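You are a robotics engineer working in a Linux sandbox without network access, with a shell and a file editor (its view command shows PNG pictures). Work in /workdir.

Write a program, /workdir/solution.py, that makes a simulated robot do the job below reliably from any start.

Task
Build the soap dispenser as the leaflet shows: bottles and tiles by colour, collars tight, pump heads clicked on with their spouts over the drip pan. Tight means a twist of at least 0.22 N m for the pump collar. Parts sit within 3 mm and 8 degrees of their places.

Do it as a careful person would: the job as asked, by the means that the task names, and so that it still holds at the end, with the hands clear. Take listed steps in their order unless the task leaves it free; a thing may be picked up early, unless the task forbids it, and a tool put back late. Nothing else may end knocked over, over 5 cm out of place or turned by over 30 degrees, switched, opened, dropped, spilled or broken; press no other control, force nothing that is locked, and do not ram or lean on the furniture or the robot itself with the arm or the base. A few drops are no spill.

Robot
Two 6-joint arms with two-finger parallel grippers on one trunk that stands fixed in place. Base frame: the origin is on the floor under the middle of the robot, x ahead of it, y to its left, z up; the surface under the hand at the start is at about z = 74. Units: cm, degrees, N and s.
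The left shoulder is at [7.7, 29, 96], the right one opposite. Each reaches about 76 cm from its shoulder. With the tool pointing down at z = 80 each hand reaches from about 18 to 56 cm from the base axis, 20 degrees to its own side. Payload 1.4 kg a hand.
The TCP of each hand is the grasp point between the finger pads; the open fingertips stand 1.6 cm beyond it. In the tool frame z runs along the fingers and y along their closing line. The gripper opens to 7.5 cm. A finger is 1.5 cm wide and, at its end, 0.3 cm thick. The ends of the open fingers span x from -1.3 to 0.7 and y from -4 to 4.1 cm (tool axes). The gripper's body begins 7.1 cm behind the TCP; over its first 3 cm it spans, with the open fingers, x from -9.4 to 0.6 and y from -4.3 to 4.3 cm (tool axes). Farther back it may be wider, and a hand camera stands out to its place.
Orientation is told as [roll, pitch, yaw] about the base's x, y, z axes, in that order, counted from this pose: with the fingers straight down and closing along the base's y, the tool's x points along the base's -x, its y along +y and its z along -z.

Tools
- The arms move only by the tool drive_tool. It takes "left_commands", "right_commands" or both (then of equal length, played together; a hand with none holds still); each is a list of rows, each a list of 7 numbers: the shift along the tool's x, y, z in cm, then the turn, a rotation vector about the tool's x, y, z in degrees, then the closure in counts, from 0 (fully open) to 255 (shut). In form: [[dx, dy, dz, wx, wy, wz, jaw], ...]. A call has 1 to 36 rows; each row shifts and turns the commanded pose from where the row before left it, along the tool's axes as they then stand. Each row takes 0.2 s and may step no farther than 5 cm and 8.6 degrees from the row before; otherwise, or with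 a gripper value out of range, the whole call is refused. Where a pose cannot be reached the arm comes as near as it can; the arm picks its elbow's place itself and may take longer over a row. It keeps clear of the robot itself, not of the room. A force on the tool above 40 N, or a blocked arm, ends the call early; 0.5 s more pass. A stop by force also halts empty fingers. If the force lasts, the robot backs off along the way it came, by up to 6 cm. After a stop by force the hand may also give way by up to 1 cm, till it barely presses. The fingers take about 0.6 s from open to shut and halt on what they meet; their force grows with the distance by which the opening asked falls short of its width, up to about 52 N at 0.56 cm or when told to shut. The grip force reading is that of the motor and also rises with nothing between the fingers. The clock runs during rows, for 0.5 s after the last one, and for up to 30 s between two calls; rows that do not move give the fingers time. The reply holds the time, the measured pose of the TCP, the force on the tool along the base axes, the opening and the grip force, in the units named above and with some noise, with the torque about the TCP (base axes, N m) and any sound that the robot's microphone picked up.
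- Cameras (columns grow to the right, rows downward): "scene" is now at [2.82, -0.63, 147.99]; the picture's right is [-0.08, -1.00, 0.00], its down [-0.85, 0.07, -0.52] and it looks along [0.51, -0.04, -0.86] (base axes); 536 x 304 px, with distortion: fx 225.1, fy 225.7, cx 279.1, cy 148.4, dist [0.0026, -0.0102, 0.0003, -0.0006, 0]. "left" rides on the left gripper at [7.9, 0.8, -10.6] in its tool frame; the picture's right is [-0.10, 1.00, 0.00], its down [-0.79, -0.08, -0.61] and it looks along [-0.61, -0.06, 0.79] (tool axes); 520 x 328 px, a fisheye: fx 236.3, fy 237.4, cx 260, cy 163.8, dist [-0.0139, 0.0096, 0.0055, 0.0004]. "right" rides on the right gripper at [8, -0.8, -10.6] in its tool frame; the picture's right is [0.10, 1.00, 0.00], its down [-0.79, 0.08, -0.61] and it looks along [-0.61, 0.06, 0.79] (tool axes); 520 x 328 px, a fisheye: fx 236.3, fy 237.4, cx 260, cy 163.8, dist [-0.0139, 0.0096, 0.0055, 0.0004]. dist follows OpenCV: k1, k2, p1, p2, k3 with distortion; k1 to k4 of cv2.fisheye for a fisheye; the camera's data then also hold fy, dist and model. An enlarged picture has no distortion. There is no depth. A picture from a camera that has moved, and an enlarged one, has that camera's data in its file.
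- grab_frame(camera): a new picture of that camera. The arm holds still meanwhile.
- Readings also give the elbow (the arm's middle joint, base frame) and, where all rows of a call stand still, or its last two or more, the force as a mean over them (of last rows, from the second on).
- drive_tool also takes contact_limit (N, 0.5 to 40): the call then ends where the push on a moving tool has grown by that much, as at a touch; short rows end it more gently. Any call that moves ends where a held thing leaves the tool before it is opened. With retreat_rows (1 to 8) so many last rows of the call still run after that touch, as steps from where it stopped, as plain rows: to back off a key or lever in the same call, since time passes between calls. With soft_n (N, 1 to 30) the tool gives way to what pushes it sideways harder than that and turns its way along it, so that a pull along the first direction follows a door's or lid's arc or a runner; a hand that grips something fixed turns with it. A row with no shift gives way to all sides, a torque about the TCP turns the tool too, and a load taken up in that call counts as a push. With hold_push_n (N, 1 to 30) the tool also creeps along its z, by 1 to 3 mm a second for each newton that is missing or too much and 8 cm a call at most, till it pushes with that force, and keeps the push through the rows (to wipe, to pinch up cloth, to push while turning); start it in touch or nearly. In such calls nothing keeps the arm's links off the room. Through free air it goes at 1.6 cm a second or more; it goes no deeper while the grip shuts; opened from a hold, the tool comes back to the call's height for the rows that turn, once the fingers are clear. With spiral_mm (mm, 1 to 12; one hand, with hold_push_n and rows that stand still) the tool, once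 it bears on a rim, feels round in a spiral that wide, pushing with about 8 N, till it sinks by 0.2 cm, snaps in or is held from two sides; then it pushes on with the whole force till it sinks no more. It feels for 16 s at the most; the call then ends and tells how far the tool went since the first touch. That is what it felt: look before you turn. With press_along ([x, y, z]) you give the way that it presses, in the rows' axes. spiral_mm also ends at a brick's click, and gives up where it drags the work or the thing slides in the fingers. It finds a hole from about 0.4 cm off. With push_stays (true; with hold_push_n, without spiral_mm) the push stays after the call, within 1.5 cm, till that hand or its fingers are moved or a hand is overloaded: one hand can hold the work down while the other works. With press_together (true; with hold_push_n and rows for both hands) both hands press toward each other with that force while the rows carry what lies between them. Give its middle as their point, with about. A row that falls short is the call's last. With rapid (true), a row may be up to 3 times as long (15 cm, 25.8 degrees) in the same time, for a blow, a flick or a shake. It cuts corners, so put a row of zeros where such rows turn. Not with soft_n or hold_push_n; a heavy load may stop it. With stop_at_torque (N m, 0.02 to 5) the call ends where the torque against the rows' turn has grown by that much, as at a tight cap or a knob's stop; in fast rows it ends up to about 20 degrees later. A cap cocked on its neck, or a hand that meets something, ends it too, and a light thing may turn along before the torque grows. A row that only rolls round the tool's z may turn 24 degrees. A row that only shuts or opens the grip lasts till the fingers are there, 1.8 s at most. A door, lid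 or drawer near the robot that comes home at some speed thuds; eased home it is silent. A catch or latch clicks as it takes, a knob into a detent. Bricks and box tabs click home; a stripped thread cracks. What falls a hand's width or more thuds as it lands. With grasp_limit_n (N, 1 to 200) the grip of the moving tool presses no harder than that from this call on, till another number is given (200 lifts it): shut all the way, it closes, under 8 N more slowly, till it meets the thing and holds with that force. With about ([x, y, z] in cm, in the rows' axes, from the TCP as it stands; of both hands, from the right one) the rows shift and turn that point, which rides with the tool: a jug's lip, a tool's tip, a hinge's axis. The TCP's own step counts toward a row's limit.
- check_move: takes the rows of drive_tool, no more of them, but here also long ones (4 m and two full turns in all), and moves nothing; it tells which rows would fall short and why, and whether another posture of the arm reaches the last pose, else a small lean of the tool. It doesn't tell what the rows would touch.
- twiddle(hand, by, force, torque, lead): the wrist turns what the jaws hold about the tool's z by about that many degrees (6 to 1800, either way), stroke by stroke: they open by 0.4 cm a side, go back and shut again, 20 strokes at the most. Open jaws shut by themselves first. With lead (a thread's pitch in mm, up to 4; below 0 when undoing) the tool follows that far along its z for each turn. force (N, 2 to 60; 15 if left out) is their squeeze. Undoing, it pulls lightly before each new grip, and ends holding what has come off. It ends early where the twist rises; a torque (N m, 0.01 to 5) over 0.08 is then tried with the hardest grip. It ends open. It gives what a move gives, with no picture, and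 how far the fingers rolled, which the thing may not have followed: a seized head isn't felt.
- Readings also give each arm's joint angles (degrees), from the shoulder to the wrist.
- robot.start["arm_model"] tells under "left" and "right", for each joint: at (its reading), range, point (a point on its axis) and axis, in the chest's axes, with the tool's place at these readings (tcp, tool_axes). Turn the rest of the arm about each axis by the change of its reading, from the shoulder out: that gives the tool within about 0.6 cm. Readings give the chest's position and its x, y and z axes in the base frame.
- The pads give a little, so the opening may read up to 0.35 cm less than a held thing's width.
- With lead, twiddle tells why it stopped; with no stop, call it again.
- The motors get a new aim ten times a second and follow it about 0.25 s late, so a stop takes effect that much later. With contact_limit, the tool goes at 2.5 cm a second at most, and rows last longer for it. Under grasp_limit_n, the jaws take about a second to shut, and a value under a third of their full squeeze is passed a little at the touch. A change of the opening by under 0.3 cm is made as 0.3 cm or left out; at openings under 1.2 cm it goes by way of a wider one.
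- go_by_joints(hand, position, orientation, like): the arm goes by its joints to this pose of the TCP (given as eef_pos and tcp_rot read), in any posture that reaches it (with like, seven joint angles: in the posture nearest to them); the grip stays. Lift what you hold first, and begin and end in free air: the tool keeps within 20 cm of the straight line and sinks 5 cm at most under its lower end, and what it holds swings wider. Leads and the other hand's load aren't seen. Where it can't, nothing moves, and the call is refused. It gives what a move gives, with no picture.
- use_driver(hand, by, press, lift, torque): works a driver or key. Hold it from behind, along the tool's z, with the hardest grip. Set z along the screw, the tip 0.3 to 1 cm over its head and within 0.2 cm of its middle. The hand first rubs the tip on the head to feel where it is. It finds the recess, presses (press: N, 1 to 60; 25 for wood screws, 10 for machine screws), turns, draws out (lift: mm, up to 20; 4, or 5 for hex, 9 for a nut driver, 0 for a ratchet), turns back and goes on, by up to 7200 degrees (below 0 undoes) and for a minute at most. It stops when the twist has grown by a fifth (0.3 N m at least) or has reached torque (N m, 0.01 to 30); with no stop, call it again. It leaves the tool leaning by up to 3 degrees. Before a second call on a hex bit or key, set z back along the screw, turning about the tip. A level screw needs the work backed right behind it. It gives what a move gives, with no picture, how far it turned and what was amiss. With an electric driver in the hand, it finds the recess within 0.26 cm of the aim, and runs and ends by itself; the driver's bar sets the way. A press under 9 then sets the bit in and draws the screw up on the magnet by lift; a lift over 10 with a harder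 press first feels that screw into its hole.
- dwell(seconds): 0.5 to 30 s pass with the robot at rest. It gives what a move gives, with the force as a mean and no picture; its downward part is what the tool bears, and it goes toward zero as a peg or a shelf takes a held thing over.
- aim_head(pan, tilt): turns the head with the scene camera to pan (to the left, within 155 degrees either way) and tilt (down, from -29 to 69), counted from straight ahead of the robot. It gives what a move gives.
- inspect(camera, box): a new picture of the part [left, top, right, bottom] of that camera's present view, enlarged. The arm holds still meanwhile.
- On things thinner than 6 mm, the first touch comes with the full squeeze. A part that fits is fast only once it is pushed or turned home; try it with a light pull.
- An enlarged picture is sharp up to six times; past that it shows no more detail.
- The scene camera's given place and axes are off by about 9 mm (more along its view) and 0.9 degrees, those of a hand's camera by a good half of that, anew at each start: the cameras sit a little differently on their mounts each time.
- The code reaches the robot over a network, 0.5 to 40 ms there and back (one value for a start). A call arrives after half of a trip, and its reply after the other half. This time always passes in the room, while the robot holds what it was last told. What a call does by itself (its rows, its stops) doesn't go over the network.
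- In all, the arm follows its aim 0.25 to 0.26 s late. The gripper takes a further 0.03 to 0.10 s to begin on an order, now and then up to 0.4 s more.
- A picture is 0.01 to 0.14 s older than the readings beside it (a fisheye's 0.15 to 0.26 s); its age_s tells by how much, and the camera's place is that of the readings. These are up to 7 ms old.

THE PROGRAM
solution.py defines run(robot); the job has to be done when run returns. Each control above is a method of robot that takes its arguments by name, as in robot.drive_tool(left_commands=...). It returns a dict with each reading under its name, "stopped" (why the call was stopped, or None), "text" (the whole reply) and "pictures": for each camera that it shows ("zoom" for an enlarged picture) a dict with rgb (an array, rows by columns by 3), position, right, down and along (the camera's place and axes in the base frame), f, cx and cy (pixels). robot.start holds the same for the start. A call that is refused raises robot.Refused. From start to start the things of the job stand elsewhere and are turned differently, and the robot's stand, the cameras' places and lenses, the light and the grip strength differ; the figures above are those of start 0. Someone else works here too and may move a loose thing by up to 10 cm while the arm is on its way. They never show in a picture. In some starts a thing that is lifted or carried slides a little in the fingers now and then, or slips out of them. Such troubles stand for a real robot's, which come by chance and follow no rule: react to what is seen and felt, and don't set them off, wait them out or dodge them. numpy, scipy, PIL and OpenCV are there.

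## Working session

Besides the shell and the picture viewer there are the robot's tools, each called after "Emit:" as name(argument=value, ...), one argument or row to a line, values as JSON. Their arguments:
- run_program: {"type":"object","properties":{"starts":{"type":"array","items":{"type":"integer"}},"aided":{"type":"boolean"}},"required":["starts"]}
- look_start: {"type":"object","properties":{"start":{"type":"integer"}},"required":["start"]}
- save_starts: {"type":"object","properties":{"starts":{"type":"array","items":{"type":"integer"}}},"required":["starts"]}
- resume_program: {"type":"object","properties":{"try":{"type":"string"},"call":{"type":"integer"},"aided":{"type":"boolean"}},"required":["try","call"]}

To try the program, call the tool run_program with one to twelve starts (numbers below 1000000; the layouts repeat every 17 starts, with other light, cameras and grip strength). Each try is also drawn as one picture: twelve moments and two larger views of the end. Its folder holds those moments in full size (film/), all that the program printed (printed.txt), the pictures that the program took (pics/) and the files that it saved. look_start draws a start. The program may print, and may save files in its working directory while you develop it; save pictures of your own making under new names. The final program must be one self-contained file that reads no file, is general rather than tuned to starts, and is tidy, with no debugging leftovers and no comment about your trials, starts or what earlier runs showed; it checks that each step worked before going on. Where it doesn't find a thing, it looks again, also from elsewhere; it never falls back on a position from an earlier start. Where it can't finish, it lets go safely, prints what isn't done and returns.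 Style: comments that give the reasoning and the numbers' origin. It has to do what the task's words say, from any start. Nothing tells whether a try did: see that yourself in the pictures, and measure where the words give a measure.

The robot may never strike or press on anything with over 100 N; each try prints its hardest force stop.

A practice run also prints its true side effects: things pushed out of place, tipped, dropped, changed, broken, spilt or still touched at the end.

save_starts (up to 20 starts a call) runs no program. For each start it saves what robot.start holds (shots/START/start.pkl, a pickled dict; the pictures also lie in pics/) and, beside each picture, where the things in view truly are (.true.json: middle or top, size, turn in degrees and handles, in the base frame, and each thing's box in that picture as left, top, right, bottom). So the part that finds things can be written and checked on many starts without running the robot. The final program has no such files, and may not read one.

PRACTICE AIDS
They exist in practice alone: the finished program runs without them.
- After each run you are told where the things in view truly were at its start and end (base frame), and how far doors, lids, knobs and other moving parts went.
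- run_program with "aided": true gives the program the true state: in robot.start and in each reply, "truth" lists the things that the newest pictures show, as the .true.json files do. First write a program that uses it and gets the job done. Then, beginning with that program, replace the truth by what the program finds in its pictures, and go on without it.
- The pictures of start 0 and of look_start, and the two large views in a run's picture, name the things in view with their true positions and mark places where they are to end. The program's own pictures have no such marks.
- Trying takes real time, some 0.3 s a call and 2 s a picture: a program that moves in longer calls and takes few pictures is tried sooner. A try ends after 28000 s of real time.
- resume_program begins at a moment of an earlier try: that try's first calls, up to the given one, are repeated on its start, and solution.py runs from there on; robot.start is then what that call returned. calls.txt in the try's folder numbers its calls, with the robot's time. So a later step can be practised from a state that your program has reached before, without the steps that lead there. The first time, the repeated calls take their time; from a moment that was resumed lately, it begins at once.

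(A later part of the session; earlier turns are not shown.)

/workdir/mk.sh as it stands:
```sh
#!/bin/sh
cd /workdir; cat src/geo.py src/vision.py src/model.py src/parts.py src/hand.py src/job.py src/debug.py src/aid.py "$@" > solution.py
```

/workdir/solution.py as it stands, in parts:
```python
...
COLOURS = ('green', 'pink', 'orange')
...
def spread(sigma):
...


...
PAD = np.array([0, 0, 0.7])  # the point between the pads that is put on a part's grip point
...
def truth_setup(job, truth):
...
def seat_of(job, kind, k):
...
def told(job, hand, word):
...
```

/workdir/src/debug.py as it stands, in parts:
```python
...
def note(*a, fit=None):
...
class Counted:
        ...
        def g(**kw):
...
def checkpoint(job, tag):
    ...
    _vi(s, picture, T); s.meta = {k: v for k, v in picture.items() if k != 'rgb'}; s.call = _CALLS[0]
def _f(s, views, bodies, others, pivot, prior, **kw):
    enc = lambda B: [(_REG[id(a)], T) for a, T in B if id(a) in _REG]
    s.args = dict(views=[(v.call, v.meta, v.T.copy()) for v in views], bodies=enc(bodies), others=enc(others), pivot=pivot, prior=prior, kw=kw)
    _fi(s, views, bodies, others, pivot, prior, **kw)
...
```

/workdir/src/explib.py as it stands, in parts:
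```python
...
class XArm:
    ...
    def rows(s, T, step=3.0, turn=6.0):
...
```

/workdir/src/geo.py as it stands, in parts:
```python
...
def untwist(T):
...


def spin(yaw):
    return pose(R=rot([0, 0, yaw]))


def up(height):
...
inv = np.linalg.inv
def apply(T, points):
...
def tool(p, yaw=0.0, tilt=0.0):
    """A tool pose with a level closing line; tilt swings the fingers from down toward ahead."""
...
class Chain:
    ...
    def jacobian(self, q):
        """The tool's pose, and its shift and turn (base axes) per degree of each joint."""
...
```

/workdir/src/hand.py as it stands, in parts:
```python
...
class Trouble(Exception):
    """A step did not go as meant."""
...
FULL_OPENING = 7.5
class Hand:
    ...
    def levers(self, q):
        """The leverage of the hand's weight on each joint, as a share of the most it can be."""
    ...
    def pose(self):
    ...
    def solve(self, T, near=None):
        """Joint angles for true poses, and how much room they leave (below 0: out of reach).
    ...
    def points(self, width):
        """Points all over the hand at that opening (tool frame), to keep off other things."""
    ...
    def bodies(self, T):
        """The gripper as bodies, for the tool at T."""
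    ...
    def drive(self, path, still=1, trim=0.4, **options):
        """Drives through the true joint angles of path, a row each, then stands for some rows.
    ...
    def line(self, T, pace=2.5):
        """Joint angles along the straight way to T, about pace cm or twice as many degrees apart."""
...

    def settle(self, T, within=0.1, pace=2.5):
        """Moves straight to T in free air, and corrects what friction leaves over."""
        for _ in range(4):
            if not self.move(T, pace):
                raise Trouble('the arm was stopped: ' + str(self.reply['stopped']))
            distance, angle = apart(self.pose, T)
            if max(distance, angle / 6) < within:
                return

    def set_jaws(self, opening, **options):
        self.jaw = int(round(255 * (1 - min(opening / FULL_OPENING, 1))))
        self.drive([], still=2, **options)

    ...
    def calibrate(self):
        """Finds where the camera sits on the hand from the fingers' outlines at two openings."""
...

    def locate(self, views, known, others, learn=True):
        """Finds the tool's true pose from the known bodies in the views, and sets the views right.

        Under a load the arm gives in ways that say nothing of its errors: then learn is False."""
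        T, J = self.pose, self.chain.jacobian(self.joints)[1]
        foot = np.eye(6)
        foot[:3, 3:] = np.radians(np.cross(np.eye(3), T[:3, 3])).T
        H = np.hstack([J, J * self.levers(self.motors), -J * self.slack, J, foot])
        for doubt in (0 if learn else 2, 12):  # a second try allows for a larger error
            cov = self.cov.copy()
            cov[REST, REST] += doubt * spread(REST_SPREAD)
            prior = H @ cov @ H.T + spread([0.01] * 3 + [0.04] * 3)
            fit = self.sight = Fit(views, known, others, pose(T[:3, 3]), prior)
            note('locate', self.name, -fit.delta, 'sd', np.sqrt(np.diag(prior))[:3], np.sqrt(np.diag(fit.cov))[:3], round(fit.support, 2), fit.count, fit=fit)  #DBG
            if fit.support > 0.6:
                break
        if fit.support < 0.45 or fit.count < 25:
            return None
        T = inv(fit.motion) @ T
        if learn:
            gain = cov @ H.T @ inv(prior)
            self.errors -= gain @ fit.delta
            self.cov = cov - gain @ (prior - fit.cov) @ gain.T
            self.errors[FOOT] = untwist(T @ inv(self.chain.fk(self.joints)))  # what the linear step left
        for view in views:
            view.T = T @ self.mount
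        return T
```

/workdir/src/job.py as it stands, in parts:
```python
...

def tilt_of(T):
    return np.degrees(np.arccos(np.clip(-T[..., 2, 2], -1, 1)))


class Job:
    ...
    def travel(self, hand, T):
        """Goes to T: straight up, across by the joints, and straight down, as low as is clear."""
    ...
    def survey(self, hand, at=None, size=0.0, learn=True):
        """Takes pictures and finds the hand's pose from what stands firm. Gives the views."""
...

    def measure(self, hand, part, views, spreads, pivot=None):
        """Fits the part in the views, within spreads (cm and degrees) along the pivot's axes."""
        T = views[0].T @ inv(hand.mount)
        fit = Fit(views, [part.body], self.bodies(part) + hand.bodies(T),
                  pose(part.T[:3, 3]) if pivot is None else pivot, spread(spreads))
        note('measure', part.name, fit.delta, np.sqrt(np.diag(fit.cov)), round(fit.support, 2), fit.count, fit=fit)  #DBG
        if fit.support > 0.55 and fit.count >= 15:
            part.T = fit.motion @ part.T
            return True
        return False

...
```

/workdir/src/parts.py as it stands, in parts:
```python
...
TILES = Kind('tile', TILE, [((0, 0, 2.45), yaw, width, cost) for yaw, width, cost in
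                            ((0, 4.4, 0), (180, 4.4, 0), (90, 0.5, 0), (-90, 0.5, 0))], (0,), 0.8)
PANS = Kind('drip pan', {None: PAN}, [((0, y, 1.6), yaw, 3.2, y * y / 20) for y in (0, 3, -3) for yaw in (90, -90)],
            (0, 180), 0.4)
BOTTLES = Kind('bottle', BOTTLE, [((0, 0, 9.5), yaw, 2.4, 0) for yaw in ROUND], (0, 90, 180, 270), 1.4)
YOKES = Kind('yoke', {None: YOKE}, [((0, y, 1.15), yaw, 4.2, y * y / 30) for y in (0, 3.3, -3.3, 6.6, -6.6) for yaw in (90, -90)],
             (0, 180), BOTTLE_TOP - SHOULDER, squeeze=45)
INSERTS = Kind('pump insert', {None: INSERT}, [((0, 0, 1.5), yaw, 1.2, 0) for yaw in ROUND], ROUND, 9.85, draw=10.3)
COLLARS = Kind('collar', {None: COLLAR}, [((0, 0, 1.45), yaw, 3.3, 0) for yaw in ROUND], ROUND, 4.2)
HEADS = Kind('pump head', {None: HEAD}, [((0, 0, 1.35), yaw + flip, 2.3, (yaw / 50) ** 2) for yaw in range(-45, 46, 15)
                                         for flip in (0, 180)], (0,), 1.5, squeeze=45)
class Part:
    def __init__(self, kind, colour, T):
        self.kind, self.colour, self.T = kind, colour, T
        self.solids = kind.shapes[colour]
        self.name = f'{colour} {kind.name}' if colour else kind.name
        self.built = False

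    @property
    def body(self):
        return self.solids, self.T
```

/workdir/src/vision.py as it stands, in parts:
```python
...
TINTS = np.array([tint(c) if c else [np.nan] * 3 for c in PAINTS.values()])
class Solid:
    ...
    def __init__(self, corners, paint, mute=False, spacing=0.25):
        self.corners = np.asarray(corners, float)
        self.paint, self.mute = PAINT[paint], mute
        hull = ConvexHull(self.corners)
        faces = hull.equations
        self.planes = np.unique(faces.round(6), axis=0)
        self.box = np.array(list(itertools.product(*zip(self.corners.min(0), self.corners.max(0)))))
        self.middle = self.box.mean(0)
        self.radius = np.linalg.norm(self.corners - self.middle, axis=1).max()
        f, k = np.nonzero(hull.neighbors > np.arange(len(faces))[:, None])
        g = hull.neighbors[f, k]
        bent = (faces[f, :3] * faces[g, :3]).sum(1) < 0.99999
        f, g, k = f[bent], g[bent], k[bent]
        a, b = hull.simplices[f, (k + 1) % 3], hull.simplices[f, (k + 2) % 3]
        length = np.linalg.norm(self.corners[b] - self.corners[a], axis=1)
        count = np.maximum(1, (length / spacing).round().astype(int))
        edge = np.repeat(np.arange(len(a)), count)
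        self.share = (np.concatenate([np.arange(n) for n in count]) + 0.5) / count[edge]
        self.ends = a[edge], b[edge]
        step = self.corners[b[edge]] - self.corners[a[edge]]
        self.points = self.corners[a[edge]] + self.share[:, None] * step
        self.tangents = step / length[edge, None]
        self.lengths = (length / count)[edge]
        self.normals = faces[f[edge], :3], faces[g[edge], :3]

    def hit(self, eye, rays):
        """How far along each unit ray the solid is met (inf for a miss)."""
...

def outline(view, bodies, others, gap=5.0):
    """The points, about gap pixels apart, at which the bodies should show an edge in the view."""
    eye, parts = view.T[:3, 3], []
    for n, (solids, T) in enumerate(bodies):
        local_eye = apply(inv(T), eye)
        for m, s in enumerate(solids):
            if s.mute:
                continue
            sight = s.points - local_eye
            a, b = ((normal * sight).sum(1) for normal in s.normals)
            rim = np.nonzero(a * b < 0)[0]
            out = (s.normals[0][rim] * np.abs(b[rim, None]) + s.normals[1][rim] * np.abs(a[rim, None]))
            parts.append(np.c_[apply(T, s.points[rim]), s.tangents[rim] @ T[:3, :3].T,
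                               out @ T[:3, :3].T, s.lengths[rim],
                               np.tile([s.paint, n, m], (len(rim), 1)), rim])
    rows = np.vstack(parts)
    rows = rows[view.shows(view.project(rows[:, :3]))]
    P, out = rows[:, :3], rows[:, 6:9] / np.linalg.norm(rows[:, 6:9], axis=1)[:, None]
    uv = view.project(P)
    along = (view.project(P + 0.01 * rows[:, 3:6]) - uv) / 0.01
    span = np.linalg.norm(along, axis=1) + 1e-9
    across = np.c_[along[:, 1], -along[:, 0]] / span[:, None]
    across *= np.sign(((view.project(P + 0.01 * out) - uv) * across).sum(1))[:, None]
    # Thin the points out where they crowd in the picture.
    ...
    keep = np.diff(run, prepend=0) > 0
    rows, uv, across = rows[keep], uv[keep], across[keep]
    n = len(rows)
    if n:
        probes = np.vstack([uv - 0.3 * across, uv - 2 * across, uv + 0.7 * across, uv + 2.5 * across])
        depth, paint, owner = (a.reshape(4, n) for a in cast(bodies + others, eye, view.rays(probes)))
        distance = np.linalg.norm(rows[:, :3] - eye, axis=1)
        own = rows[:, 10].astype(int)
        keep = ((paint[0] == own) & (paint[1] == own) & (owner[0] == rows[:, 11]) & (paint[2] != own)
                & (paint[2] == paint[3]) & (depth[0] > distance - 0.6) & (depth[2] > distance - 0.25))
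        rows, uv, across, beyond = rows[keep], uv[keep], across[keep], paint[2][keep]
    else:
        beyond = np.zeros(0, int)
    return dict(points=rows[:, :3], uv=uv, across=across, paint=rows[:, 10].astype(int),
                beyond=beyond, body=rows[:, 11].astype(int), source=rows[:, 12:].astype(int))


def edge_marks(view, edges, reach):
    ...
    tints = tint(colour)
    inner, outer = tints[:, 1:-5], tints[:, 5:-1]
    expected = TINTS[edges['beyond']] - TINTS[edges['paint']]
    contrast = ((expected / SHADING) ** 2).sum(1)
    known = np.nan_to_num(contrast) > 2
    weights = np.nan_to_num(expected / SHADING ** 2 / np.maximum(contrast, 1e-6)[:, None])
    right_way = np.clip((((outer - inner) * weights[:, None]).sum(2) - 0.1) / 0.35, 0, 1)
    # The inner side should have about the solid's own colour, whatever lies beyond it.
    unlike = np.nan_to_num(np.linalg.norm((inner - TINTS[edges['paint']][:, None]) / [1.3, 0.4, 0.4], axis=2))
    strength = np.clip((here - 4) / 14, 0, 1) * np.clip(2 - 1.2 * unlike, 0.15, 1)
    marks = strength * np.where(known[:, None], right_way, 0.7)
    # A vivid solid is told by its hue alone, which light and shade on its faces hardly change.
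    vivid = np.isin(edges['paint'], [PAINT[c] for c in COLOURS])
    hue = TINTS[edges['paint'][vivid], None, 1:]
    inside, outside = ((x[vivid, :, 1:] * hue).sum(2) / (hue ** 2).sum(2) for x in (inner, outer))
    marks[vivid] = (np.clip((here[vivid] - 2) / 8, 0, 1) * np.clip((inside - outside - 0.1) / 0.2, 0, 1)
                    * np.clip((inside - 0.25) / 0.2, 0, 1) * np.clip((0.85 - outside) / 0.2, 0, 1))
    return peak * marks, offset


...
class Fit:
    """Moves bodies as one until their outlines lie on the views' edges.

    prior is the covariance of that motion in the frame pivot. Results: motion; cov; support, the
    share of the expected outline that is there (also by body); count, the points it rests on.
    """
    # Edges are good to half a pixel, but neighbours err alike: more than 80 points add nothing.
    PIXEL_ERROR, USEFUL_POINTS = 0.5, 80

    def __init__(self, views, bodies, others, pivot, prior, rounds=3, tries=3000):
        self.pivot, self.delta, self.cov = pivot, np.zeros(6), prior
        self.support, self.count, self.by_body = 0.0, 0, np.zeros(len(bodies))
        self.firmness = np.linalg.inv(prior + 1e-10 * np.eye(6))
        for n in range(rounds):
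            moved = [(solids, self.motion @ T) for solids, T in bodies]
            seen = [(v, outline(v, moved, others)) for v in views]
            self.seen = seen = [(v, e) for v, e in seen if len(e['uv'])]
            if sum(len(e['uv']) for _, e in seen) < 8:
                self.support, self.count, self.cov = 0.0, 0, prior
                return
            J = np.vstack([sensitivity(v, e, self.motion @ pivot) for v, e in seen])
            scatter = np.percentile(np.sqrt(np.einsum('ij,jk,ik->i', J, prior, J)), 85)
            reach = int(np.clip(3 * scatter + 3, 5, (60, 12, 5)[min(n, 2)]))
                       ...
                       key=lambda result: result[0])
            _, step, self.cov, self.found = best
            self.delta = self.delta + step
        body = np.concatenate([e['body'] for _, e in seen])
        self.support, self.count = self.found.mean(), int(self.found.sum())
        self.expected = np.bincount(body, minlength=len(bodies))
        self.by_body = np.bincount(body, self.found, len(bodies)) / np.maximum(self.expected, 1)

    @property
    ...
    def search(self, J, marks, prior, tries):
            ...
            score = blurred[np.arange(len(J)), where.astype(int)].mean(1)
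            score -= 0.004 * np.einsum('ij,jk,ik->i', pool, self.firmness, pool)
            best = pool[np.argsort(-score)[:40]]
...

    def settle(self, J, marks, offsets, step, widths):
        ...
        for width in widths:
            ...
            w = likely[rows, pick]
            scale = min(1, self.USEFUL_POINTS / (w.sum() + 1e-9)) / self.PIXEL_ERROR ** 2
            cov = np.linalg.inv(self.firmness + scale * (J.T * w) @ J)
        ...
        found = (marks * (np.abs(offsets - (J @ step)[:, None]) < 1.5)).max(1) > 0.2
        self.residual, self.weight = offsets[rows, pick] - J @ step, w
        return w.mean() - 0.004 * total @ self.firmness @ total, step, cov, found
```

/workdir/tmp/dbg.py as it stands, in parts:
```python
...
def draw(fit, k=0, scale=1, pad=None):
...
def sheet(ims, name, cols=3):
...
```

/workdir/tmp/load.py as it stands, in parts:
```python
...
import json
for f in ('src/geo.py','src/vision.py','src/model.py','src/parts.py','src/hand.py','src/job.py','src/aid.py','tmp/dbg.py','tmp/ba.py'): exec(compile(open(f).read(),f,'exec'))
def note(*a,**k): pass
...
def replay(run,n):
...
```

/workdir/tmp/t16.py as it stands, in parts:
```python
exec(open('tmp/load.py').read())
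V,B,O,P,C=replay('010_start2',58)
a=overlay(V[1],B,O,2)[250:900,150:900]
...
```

View /workdir/tmp/a.png

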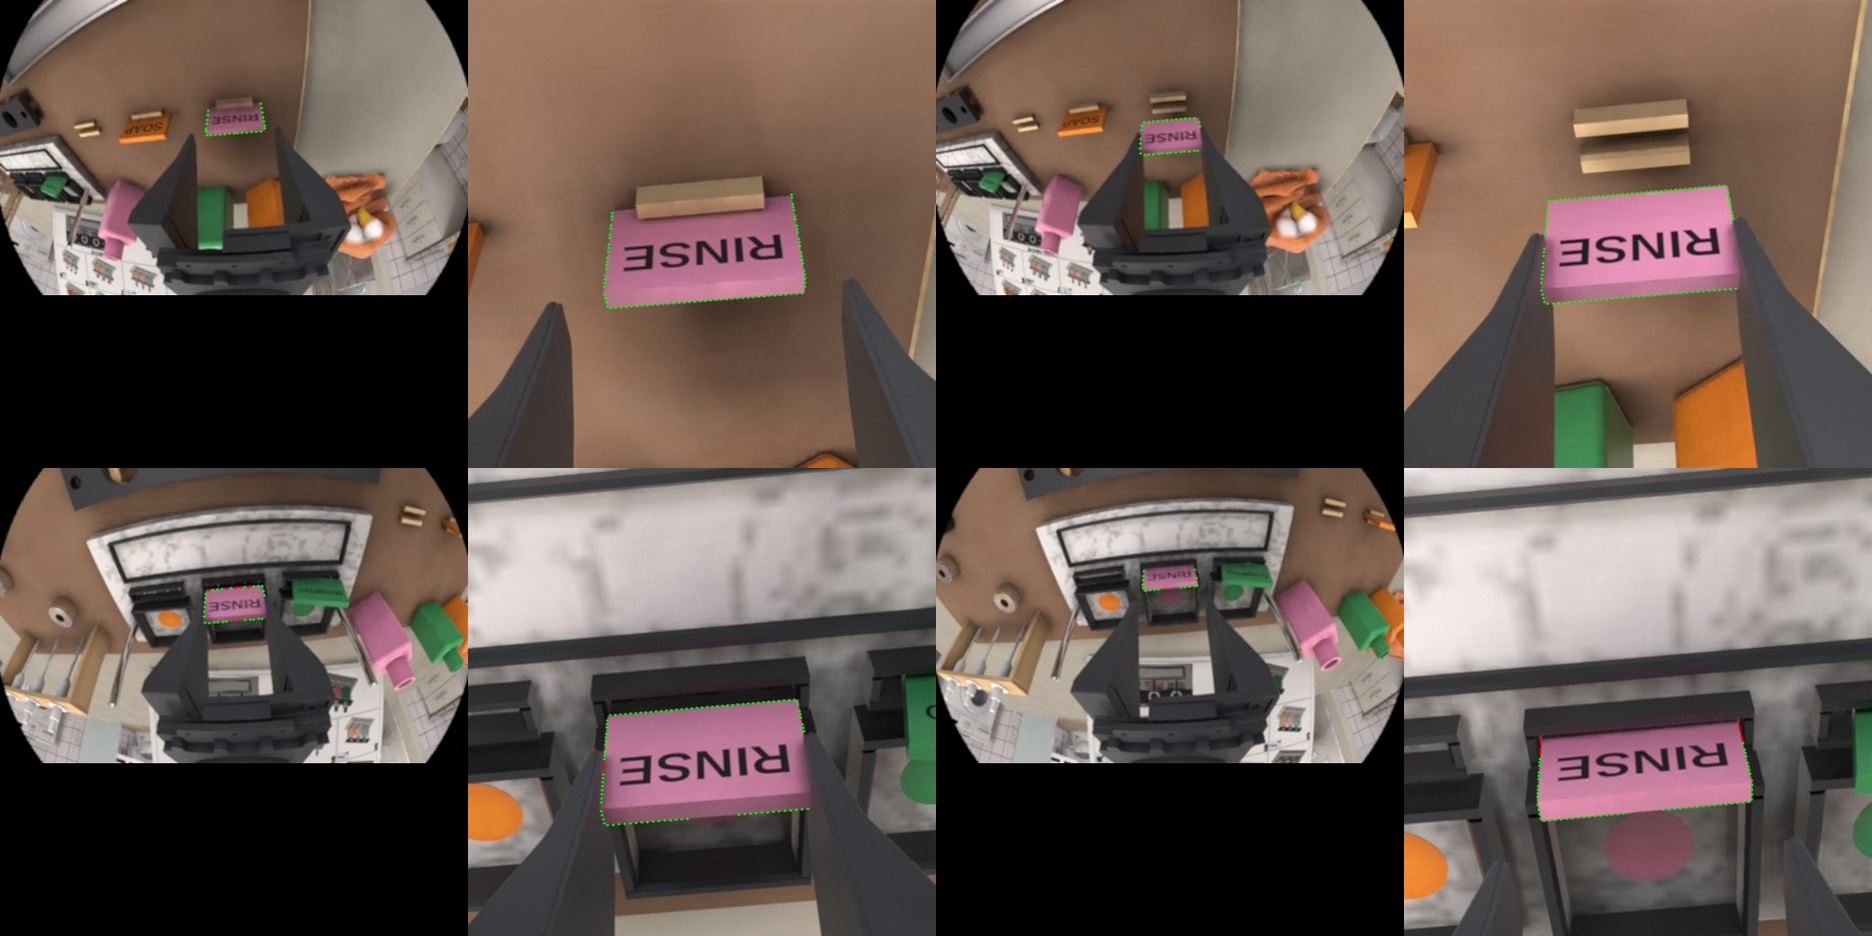

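```bash
cd /workdir && python3 - <<'E'
import re
s=open('src/vision.py').read()
s=s.replace("""        self.normals = faces[f[edge], :3], faces[g[edge], :3]
""","""        self.normals = faces[f[edge], :3], faces[g[edge], :3]
        self.sharp = (self.normals[0] * self.normals[1]).sum(1) < 0.6
""")
s=s.replace('''def outline(view, bodies, others, gap=5.0):
    """The points, about gap pixels apart, at which the bodies should show an edge in the view."""''','''def outline(view, bodies, others, creases=False, gap=5.0):
    """The points, about gap pixels apart, at which the bodies should show an edge in the view:
    their rims, and on request the creases between two faces in sight."""''')
s=s.replace("""            rim = np.nonzero(a * b < 0)[0]
            out = (s.normals[0][rim] * np.abs(b[rim, None]) + s.normals[1][rim] * np.abs(a[rim, None]))
            parts.append(np.c_[apply(T, s.points[rim]), s.tangents[rim] @ T[:3, :3].T,
                               out @ T[:3, :3].T, s.lengths[rim],
                               np.tile([s.paint, n, m], (len(rim), 1)), rim])
""","""            crease = creases & s.sharp & (a < 0) & (b < 0)
            k = np.nonzero((a * b < 0) | crease)[0]
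            out = s.normals[0][k] * np.abs(b[k, None]) - s.normals[1][k] * (a * np.sign(b))[k, None]
            parts.append(np.c_[apply(T, s.points[k]), s.tangents[k] @ T[:3, :3].T, out @ T[:3, :3].T,
                               s.lengths[k], np.tile([s.paint, n], (len(k), 1)), crease[k]])
""")
s=s.replace("""            out = s.normals[0][k] * np.abs(b[k, None]) - s.normals[1][k] * (a * np.sign(b))[k, None]""","""            out = s.normals[0][k] * np.abs(b[k, None]) - s.normals[1][k] * (a * np.sign(b))[k, None]""")
s=s.replace("""        for m, s in enumerate(solids):
            if s.mute:""","""        for s in solids:
            if s.mute:""")
s=s.replace("""        keep = ((paint[0] == own) & (paint[1] == own) & (owner[0] == rows[:, 11]) & (paint[2] != own)
                & (paint[2] == paint[3]) & (depth[0] > distance - 0.6) & (depth[2] > distance - 0.25))
""","""        rim = (paint[2] != own) & (depth[2] > distance - 0.25)
        crease = (owner[2] == rows[:, 11]) & (np.abs(depth[[0, 2]] - distance).max(0) < 0.15)
        keep = ((paint[0] == own) & (paint[1] == own) & (owner[0] == rows[:, 11]) & (paint[2] == paint[3])
                & (depth[0] > distance - 0.6) & np.where(rows[:, 12] > 0, crease, rim))
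""")
s=s.replace("beyond=beyond, body=rows[:, 11].astype(int), source=rows[:, 12:].astype(int))","beyond=beyond, body=rows[:, 11].astype(int), crease=rows[:, 12] > 0)")
s=s.replace("""    unlike = np.nan_to_num(np.linalg.norm((inner - TINTS[edges['paint']][:, None]) / [1.3, 0.4, 0.4], axis=2))
    strength = np.clip((here - 4) / 14, 0, 1) * np.clip(2 - 1.2 * unlike, 0.15, 1)
    marks = strength * np.where(known[:, None], right_way, 0.7)
""","""    unlike = np.linalg.norm((np.array([inner, outer]) - TINTS[edges['paint']][:, None]) / [1.3, 0.4, 0.4], axis=3)
    like = np.clip(2 - 1.2 * np.nan_to_num(unlike), 0.15, 1)
    marks = np.clip((here - 4) / 14, 0, 1) * like[0] * np.where(known[:, None], right_way, 0.7)
""")
s=s.replace("""    return peak * marks, offset
""","""    # A crease is a fainter step between two shades of the solid's colour.
    crease = edges['crease']
    marks[crease] = (0.8 * np.clip((here - 2) / 6, 0, 1) * like[0] * like[1])[crease]
    return peak * marks, offset
""")
s=s.replace("""    # Edges are good to half a pixel, but neighbours err alike: more than 80 points add nothing.
    PIXEL_ERROR, USEFUL_POINTS = 0.5, 80

    def __init__(self, views, bodies, others, pivot, prior, rounds=3, tries=3000):
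""","""    PIXEL_ERROR = 0.5

    def __init__(self, views, bodies, others, pivot, prior, small=False, rounds=3, tries=3000):
        # Points along one edge err alike, so the few edges of a small part are worth few points.
        # Such a part needs its creases too: a glossy face can look like the background.
        self.useful, self.caution = (6, 0.008) if small else (80, 0.004)
""")
s=s.replace("outline(v, moved, others))","outline(v, moved, others, small))")
s=s.replace("""        body = np.concatenate([e['body'] for _, e in seen])
        self.support, self.count = self.found.mean(), int(self.found.sum())
        self.expected = np.bincount(body, minlength=len(bodies))
        self.by_body = np.bincount(body, self.found, len(bodies)) / np.maximum(self.expected, 1)
""","""        rim = ~np.concatenate([e['crease'] for _, e in seen])
        self.support, self.count = self.found[rim].sum() / max(rim.sum(), 1), int(self.found.sum())
""")
s=s.replace("self.support, self.count, self.by_body = 0.0, 0, np.zeros(len(bodies))","self.support, self.count, self.score = 0.0, 0, 0.0")
s=s.replace("self.support, self.count, self.cov = 0.0, 0, prior","self.support, self.count, self.score, self.cov = 0.0, 0, 0.0, prior")
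s=s.replace("            _, step, self.cov, self.found = best","            self.score, step, self.cov, self.found = best")
s=s.replace("score -= 0.004 *","score -= self.caution *").replace("w.mean() - 0.004 *","w.mean() - self.caution *").replace("self.USEFUL_POINTS","self.useful")
s=s.replace("        self.residual, self.weight = offsets[rows, pick] - J @ step, w\n","")
s=s.replace("share of the expected outline that is there (also by body); count, the points it rests on.","share of the expected rim that is there; count, the points it rests on; score, to compare fits.")
open('src/vision.py','w').write(s)
E
cat > tmp/t17.py <<'E'
exec(open('tmp/load.py').read())
import time
run='010_start2'
L=[l for l in open(f'runs/{run}/say.txt') if 'measure' in l]
ims=[]
for l in L:
    n=int(l.split('[f')[1][:3]); V,B,O,P,C=replay(run,n)
    t=time.time(); f=Fit(V,B,O,P,C,small=True)
    print(n,l.split('[')[0][-14:],l.split('[')[1][:40],'|',f.delta,np.sqrt(np.diag(f.cov)),round(f.support,2),round(f.score,2),f.count,round(time.time()-t,2))
    if n in (16,38,58,60,32,26): ims.append(draw(f,1))
sheet(ims,'tmp/a.png')
E
rm -f tmp/a.png; python3 tmp/t17.py
```

```text
12 re green tile  -0.04 -0.02 -0.13 -0.07  0.91 -0.1 ]  | [ 0.01  0.07 -0.01 -0.04  0.17  0.01] [0.02 0.06 0.09 0.44 0.3  0.17] 0.63 0.55 79 0.04
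14 re green tile  -0.03 -0.15 -0.12 -0.09  0.11  0.11]  | [-0.02 -0.04 -0.   -0.05  0.2  -0.01] [0.01 0.05 0.06 0.35 0.27 0.2 ] 0.64 0.52 81 0.03
16 re green tile  -0.31 -0.11  0.3   0.41  1.19  1.86]  | [-0.11 -0.06  0.04  0.41 -0.15  0.92] [0.11 0.02 0.2  0.31 0.59 0.61] 0.71 0.56 53 0.03
18 re green tile   0.06  0.05 -0.04 -1.01  0.44 -1.76]  | [ 0.06  0.02  0.03 -0.53 -0.54 -0.89] [0.06 0.02 0.1  0.38 0.54 0.56] 0.69 0.49 43 0.03
20 re green tile  -0.09 -0.04  0.02  1.81 -5.13  0.88]  | [-0.03 -0.03 -0.03  1.8  -4.78  0.85] [0.06 0.01 0.1  0.24 0.73 0.42] 0.7 0.38 47 0.04
22 re green tile   0.04 -0.01  0.04 -0.49 -2.06 -0.08]  | [-0.   -0.01  0.01 -0.47 -0.39 -0.03] [0.06 0.01 0.09 0.23 0.82 0.3 ] 0.7 0.44 58 0.04
24 re green tile  -0.02 -0.01  0.05  0.16 -0.98  0.35]  | [-0.07 -0.    0.    0.2   1.36  0.25] [0.07 0.01 0.09 0.24 0.86 0.41] 0.67 0.48 47 0.04
26 re green tile   0.05  0.02 -0.02 -0.25  7.23 -0.01]  | [-0.09  0.02 -0.04  0.38  0.54 -0.77] [0.07 0.01 0.1  0.34 1.97 0.44] 0.7 0.56 48 0.04
28 re green tile  -0.04 -0.    0.04  0.32  0.11  0.06]  | [ 0.01  0.03 -0.03 -1.49  0.03 -1.13] [0.06 0.02 0.1  0.25 0.54 0.45] 0.73 0.38 46 0.04
30 re green tile  -0.08  0.03 -0.1   0.74 -2.97 -1.33]  | [ 0.01  0.01  0.01  0.34  0.27 -0.6 ] [0.07 0.01 0.1  0.31 2.24 0.47] 0.44 0.35 31 0.04
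32 re green tile   0.01  0.   -0.12  2.47 -0.43  1.45]  | [-0.01  0.01 -0.04  0.36 -0.    1.54] [0.02 0.14 0.17 1.65 0.45 0.18] 0.69 0.47 63 0.04
34 ure pink tile   0.04 -0.   -0.04  0.07 -0.38 -0.16]  | [ 0.02 -0.   -0.04  0.06 -0.15 -0.13] [0.04 0.01 0.05 0.35 0.47 0.41] 0.99 0.85 150 0.05
36 ure pink tile   0.01 -0.   -0.01 -0.05  0.08 -0.1 ]  | [ 0.01 -0.   -0.01 -0.02 -0.03 -0.03] [0.03 0.01 0.03 0.3  0.38 0.46] 1.0 0.81 150 0.03
38 ure pink tile   0.03  0.05 -0.01  1.6  -1.89  0.84]  | [-0.02  0.04  0.04  0.84 -1.44  0.35] [0.06 0.02 0.08 0.92 0.49 0.68] 0.99 0.82 184 0.04
40 ure pink tile   0.01  0.01 -0.01  0.11  0.22  0.1 ]  | [-0.01  0.    0.   -0.03  0.38  0.06] [0.05 0.02 0.06 0.59 0.41 0.49] 0.99 0.82 182 0.04
42 ure pink tile   0.02  0.   -0.02  0.18 -0.27  0.11]  | [-0.01 -0.    0.    0.02  0.01  0.05] [0.04 0.02 0.06 0.54 0.38 0.45] 0.98 0.78 171 0.05
44 ure pink tile   0.01  0.   -0.01 -0.01 -0.05 -0.03]  | [-0.01 -0.    0.   -0.08  0.19 -0.02] [0.04 0.02 0.06 0.52 0.38 0.44] 0.93 0.76 165 0.04
46 ure pink tile   0.    0.   -0.    0.05 -0.    0.02]  | [-0.01 -0.    0.01 -0.02  0.23  0.02] [0.04 0.02 0.06 0.54 0.4  0.46] 0.99 0.8 185 0.04
48 ure pink tile  -0.    0.   -0.    0.01 -0.01  0.  ]  | [-0.02 -0.    0.01 -0.04  0.21  0.02] [0.04 0.02 0.06 0.54 0.38 0.45] 0.95 0.77 172 0.04
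50 ure pink tile   0.08  0.02 -0.06 -0.33  2.64  0.06]  | [ 0.04  0.01 -0.02 -0.32  1.51 -0.04] [0.05 0.02 0.06 0.69 1.21 0.6 ] 0.85 0.71 101 0.04
52 ure pink tile  -0.07  0.    0.06 -0.17  0.48  0.72]  | [-0.01 -0.    0.07 -0.26 -0.92  0.63] [0.06 0.03 0.05 0.79 1.25 0.63] 0.88 0.73 119 0.04
54 e orange tile   0.3  -0.07 -0.37 -0.3  -0.26 -0.47]  | [ 0.23 -0.05 -0.31 -0.01 -0.21 -0.12] [0.05 0.02 0.05 0.39 0.47 0.52] 1.0 0.74 151 0.04
56 e orange tile   0.04 -0.01  0.03 -0.02 -0.04 -0.16]  | [ 0.04 -0.01  0.03 -0.   -0.06 -0.07] [0.04 0.01 0.03 0.31 0.38 0.58] 1.0 0.77 159 0.03
58 e orange tile    0.36  -0.03  -0.03  -1.71 -11.67  -0.7 | [ 0.11  0.01 -0.08  0.02 -2.21  0.07] [0.05 0.03 0.07 1.15 0.54 0.75] 1.0 0.62 175 0.04
60 e orange tile   0.06 -0.02 -0.03 -0.63  0.33 -0.46]  | [ 0.03 -0.01  0.01 -0.3   0.53 -0.22] [0.05 0.01 0.06 0.54 0.48 0.45] 0.91 0.56 132 0.04
```

```bash
cd /workdir && python3 - <<'E'
s=open('src/hand.py').read()
a=s.index("    def settle(self, T"); b=s.index("    def set_jaws")
s=s[:a]+'''    def approach(self, T, rise=1.2, trim=0.4):
        """Comes down to T in free air with each joint always turning the same way at the end, so
        that friction and play leave the same miss each time and it can be made up for."""
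        heights = rise * np.array([1, 0.6, 0.25, 0])
        first = self.line(up(rise) @ T)
        path = self.solve(np.array([up(h) @ T for h in heights]), np.tile(first[-1], (4, 1)))[0]
        path += np.outer([1, 0.4, 0, 0], [0.6, 0, 0, 0, 1.0, 1.5])
        if not self.drive([*first[:-1], *path], still=2, trim=trim):
            raise Trouble('the arm was stopped: ' + str(self.reply['stopped']))

    def lift(self, height, pace=1.0, **options):
        """Moves straight up (or down) from where the hand is aimed, leaving the rest as it is."""
        count = max(1, math.ceil(abs(height) / pace))
        poses = np.array([up(height * k / count) @ self.pose for k in range(1, count + 1)])
        path, room = self.solve(poses, np.tile(self.joints, (count, 1)))
        if room.min() < -1.5:
            raise Trouble('a pose is out of reach')
        return self.drive(path, trim=1, **{'still': 2, **options})

'''+s[b:]
s=s.replace('''        T, J = self.pose, self.chain.jacobian(self.joints)[1]
        foot = np.eye(6)
        foot[:3, 3:] = np.radians(np.cross(np.eye(3), T[:3, 3])).T
        H = np.hstack([J, J * self.levers(self.motors), -J * self.slack, J, foot])
''','''        T, H = self.pose, self.effects()
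''')
s=s.replace('''    def locate(self''','''    def effects(self):
        """How each of the errors shifts and turns the tool (base axes)."""
        T, J = self.chain.jacobian(self.joints)
        return np.hstack([J, J * self.levers(self.motors), -J * self.slack, J, lever(T[:3, 3])])

    def doubt(self, point):
        """The covariance of the hand's pose, as a motion about that point."""
        H = lever(point - self.pose[:3, 3]) @ self.effects()
        return H @ self.cov @ H.T

    def locate(self''')
s=s.replace("for doubt in (0 if learn else 2, 12)","for more in (0 if learn else 2, 12)").replace("+= doubt * spread","+= more * spread")
open('src/hand.py','w').write(s)
s=open('src/geo.py').read()
s=s.replace('''def spin(yaw):''','''def lever(arm):
    """Turns a small motion about one point into the same motion about a point arm farther on."""
    A = np.eye(6)
    A[:3, 3:] = np.radians(np.cross(np.eye(3), arm)).T
    return A


def spin(yaw):''')
open('src/geo.py','w').write(s)
s=open('src/job.py').read()
a=s.index("    def measure(self")
s=s[:a]+'''    def fit(self, hand, part, views, T, pivot, prior):
        others = self.bodies(part) + hand.bodies(views[0].T @ inv(hand.mount))
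        fit = Fit(views, [(part.solids, T)], others, pivot, prior, small=True)
        note('fit', part.name, fit.delta, np.sqrt(np.diag(fit.cov)), 'sup', fit.support, 'score', fit.score, fit.count, fit=fit)  #DBG
        return fit

    def measure(self, hand, part, spreads):
        """Looks for the part within spreads (cm and degrees) of where it is thought to be."""
        middle = apply(part.T, part.middle)
        views = self.survey(hand, middle, part.size)
        fit = self.fit(hand, part, views, part.T, pose(part.T[:3, 3]), spread(spreads) + hand.doubt(part.T[:3, 3]))
        if fit.support < 0.55 or fit.count < 15:
            return False
        part.T = fit.motion @ part.T
        return True

    def check_hold(self, hand, learn=True):
        """Looks at the held part and what is round it; gives the part's pose in the room.

        One view fixes a small part's turn less well than its pose before the grip did, so that
        pose counts unless the part clearly fits better after a slide between the pads."""
        part = hand.held
        views = self.survey(hand, apply(hand.pose @ hand.hold, part.middle), part.size, learn)
        T = views[0].T @ inv(hand.mount)
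        firm, slid = (self.fit(hand, part, views, T @ hand.grip, T @ pose(PAD), spread(s))
                      for s in ([0.07, 0.04, 0.07, 0.4, 0.6, 0.4], [0.5, 0.06, 0.6, 1, 8, 1]))
        if slid.support > 0.6 and slid.score > firm.score + 0.12:
            hand.grip = hand.hold = inv(T) @ slid.motion @ T @ hand.grip
        elif firm.support > 0.5:
            hand.hold = inv(T) @ firm.motion @ T @ hand.grip
        part.T = T @ hand.hold
        return part.T

    # -- taking and placing

    def pick(self, part, plan):
        hand = plan.hand
        hand.jaw = counts(plan.width + 1.6)
        self.travel(hand, up(5) @ part.T @ plan.grasp)
        if not self.measure(hand, part, [0.6, 0.6, 0.05, 0.3, 0.3, 5]):
            raise Trouble(f'the {part.name} is not where it was')
        for n in range(3):
            hand.approach(up(1.8) @ part.T @ plan.grasp, trim=0.9 if n else 0.4)
            if not self.measure(hand, part, [0.15, 0.15, 0.08, 0.3, 0.3, 1.5]):
                raise Trouble(f'the {part.name} is not where it was')
            miss = apply(hand.pose, PAD) - apply(part.T @ plan.grasp, PAD)
            note('pick miss', miss)  #DBG
            if np.linalg.norm(miss[:2]) < 0.15:
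                break
        hand.lift(-miss[2], 0.7, still=1)
        hand.set_jaws(0, grasp_limit_n=part.kind.squeeze)
        hold = inv(hand.pose) @ part.T
        hold[1, 3] -= apply(hold, apply(plan.grasp, PAD))[1]  # the fingers centre what they take
        hand.held, hand.hold, hand.grip = part, hold, hold
        hand.lift(part.kind.draw + 2)

    def align(self, hand, goal, within=0.06):
        """Brings the held part to goal by sight; gives what it misses by."""
        for n in range(5):
            hand.approach(goal @ inv(hand.hold), trim=0.9 if n else 0.4)
            miss = untwist(pose(-goal[:3, 3]) @ self.check_hold(hand) @ inv(pose(R=goal[:3, :3])))
            note('align', miss)  #DBG
            reach = np.linalg.norm(miss[:2]) + 0.5 * abs(np.radians(miss[5])) * hand.held.keyed
            if reach < within + 0.015 * n and np.abs(miss[3:5]).max() < 1:
                break
        return miss
'''
s=s.replace("def tilt_of(T):",'''def counts(opening):
    return int(round(255 * (1 - min(opening / FULL_OPENING, 1))))


def tilt_of(T):''')
open('src/job.py','w').write(s)
s=open('src/parts.py').read()
s=s.replace("(90, 0.5, 0), (-90, 0.5, 0))","(90, 0.5, 6), (-90, 0.5, 6))")
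s=s.replace("""        self.built = False
""","""        self.built = False
        corners = np.vstack([s.box for s in self.solids])
        self.middle = (corners.min(0) + corners.max(0)) / 2
        self.size = max(4.5, 1.1 * np.linalg.norm(corners - self.middle, axis=1).max())
        self.keyed = 0 if kind in (INSERTS, COLLARS, HEADS) else corners[:, 1].max()
""")
open('src/parts.py','w').write(s)
s=open('src/debug.py').read()
s=s.replace("def _f(s, views, bodies, others, pivot, prior, **kw):","def _f(s, views, bodies, others, pivot, prior, **kw):")
open('src/debug.py','w').write(s)
E
cat > tmp/e8.py <<'E'
def park(job, hand):
    job.travel(hand, tool((27, hand.side * 47, 101), 0, 5))
def simple(job, p, S):
    kind = p.kind
    checkpoint(job, p.name)
    plan = job.plan(p, [S @ spin(a) for a in kind.turns], kind.entry, hands=[job.hands[kind in (INSERTS, COLLARS, HEADS)]])
    hand = plan.hand
    note('=====', p.name, hand.name, tilt_of(plan.goal @ plan.grasp), plan.cost)
    job.pick(p, plan)
    job.travel(hand, up(kind.entry + 2) @ plan.goal @ inv(hand.hold))
    miss = job.align(hand, up(kind.entry + 0.4) @ plan.goal)
    told(job, hand, kind.name.split()[-1])
    checkpoint(job, 'aligned')
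    hand.lift(-(kind.entry + 0.4 + miss[2] + 0.2), 0.4, still=3)
    note('felt', untwist(inv(plan.goal) @ hand.pose @ hand.hold))
    T = job.check_hold(hand, learn=False)
    note('seated', untwist(inv(plan.goal) @ T))
    hand.set_jaws(plan.width + 0.7); hand.held = None
    hand.lift(4); p.T = plan.goal
    job.measure(hand, p, [0.2, 0.2, 0.3, 2, 2, 2]); note('RESULT', p.name, untwist(inv(plan.goal) @ p.T))
    told(job, hand, kind.name.split()[-1])
    p.built = True
def run(robot):
    robot = Counted(robot); job = Job(robot); truth_setup(job, robot.start['truth'])
    for h in job.hands: park(job, h)
    for h in job.hands:
        h.calibrate()
        for yaw, y, t in ((-20, 14, 25), (-60, 6, 10), (10, 8, 35)):
            job.travel(h, tool(apply(job.kit, (-8, h.side * y, 19)), yaw * h.side, t)); job.survey(h)
        park(job, h)
    for kind in (TILES, PANS, BOTTLES, YOKES, INSERTS):
        ps = [p for p in job.parts if p.kind is kind]
        if kind is INSERTS: park(job, job.hands[0])
        for k, p in enumerate(ps):
            simple(job, p, seat_of(job, kind, COLOURS.index(p.colour) if p.colour else k))
    checkpoint(job, 'end')
E
./mk.sh tmp/e8.py; python3 -c "import ast;ast.parse(open('solution.py').read())"
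```

```text
(no output)
```

Emit:
run_program(
  starts=[2,0],
  aided=true,
)

```text
start 2: the program ran to its end; ended at 398 s after 371 calls; force stops 1, the hardest at 45 N; side effects: none; picture: runs/011_start2/film.png
truly, at the start (base frame, cm): green refill bottle middle [52.0, 28.8, 80.2], turned -80.0 degrees; green name tile middle [37.5, 17.4, 76.4], turned -90.0 degrees; pump insert middle [50.5, -20.5, 82.1], turned -90.0 degrees; pink refill bottle middle [50.1, 16.1, 80.2], turned -141.0 degrees; pink name tile middle [37.5, 33.0, 76.4], turned -90.0 degrees; pump insert middle [50.5, -26.0, 82.1], turned -90.0 degrees; orange refill bottle middle [51.5, 36.3, 80.2], turned 43.0 degrees; orange name tile middle [37.5, 25.2, 76.4], turned -90.0 degrees; pump insert middle [50.5, -31.5, 82.1], turned -90.0 degrees; black yoke middle [33.0, 0.0, 76.2], turned -90.0 degrees; steel drip pan middle [26.6, 19.3, 75.6], turned 98.0 degrees; pump collar middle [45.3, -20.3, 75.9], turned -92.0 degrees; pump head middle [25.8, -12.3, 75.8], turned -84.0 degrees; pump collar middle [38.8, -29.0, 75.9], turned -101.0 degrees; pump head middle [31.5, -24.2, 75.8], turned -105.0 degrees; pump collar middle [37.4, -36.9, 75.9], turned 75.0 degrees
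truly, at the end (base frame, cm): green refill bottle middle [47.6, 6.6, 81.8], turned -91.0 degrees; green name tile middle [42.9, 7.1, 77.8], turned -96.0 degrees; pump insert middle [47.6, 6.6, 83.7], turned -90.0 degrees; pink refill bottle middle [47.6, 0.0, 81.8], turned 91.0 degrees; pink name tile middle [43.7, -0.1, 78.0], turned -90.0 degrees; pump insert middle [47.6, -0.1, 83.7], turned -75.0 degrees; orange refill bottle middle [47.6, -6.6, 81.8], turned 0.0 degrees; orange name tile middle [43.7, -6.6, 78.0], turned -89.0 degrees; pump insert middle [47.7, -6.6, 83.7], turned -59.0 degrees; black yoke middle [47.6, -0.1, 84.9], turned -90.0 degrees; steel drip pan middle [40.2, 0.0, 77.6], turned 92.0 degrees; pump collar middle [45.3, -20.3, 75.9], turned -92.0 degrees; pump head middle [25.8, -12.3, 75.8], turned -84.0 degrees; pump collar middle [38.8, -29.0, 75.9], turned -101.0 degrees; pump head middle [31.5, -24.2, 75.8], turned -105.0 degrees; pump collar middle [37.4, -36.9, 75.9], turned 75.0 degrees

start 0: the program crashed; ended at 171 s after 166 calls; force stops 0; side effects: none; picture: runs/011_start0/film.png
truly, at the start (base frame, cm): green refill bottle middle [65.4, 21.3, 79.3], turned -139.0 degrees; green name tile middle [42.5, 12.4, 76.4], turned -90.0 degrees; pump insert middle [55.5, -25.5, 82.1], turned -90.0 degrees; pink refill bottle middle [57.0, 15.5, 80.2], turned 159.0 degrees; pink name tile middle [42.5, 28.0, 76.4], turned -90.0 degrees; pump insert middle [55.5, -31.0, 82.1], turned -90.0 degrees; orange refill bottle middle [58.1, 29.2, 80.2], turned -87.0 degrees; orange name tile middle [42.5, 20.2, 76.4], turned -90.0 degrees; pump insert middle [55.5, -36.5, 82.1], turned -90.0 degrees;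 black yoke middle [38.0, -5.0, 76.2], turned -90.0 degrees; steel drip pan middle [38.3, 25.4, 75.6], turned 85.0 degrees; pump collar middle [52.1, -19.9, 75.9], turned -164.0 degrees; pump head middle [30.3, -21.2, 75.8], turned -78.0 degrees; pump collar middle [47.7, -29.3, 75.9], turned 66.0 degrees; pump head middle [33.4, -30.4, 75.8], turned -62.0 degrees; pump collar middle [43.6, -42.9, 75.9], turned -175.0 degrees
truly, at the end (base frame, cm): green refill bottle middle [65.4, 21.3, 79.3], turned -139.0 degrees; green name tile middle [48.7, 1.6, 78.0], turned -90.0 degrees; pump insert middle [55.5, -25.5, 82.1], turned -90.0 degrees; pink refill bottle middle [57.0, 15.5, 80.2], turned 159.0 degrees; pink name tile middle [48.7, -5.0, 78.0], turned -90.0 degrees; pump insert middle [55.5, -31.0, 82.1], turned -90.0 degrees; orange refill bottle middle [58.1, 29.2, 80.2], turned -87.0 degrees; orange name tile middle [48.7, -11.6, 78.0], turned -90.0 degrees; pump insert middle [55.5, -36.5, 82.1], turned -90.0 degrees; black yoke middle [38.0, -5.0, 76.2], turned -90.0 degrees; steel drip pan middle [45.4, -5.0, 77.2], turned -90.0 degrees; pump collar middle [52.1, -19.9, 75.9], turned -164.0 degrees; pump head middle [30.3, -21.2, 75.8], turned -78.0 degrees; pump collar middle [47.7, -29.3, 75.9], turned 66.0 degrees; pump head middle [33.4, -30.4, 75.8], turned -62.0 degrees; pump collar middle [43.6, -42.9, 75.9], turned -175.0 degrees
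Traceback (most recent call last):
  File "solution.py", line 1171, in run
    simple(job, p, seat_of(job, kind, COLOURS.index(p.colour) if p.colour else k))
    ~~~~~~^^^^^^^^^^^^^^^^^^^^^^^^^^^^^^^^^^^^^^^^^^^^^^^^^^^^^^^^^^^^^^^^^^^^^^^^
  File "solution.py", line 1145, in simple
    job.pick(p, plan)
    ~~~~~~~~^^^^^^^^^
  File "solution.py", line 1032, in pick
    raise Trouble(f'the {part.name} is not where it was')
<run_path>.Trouble: the green bottle is not where it was
```

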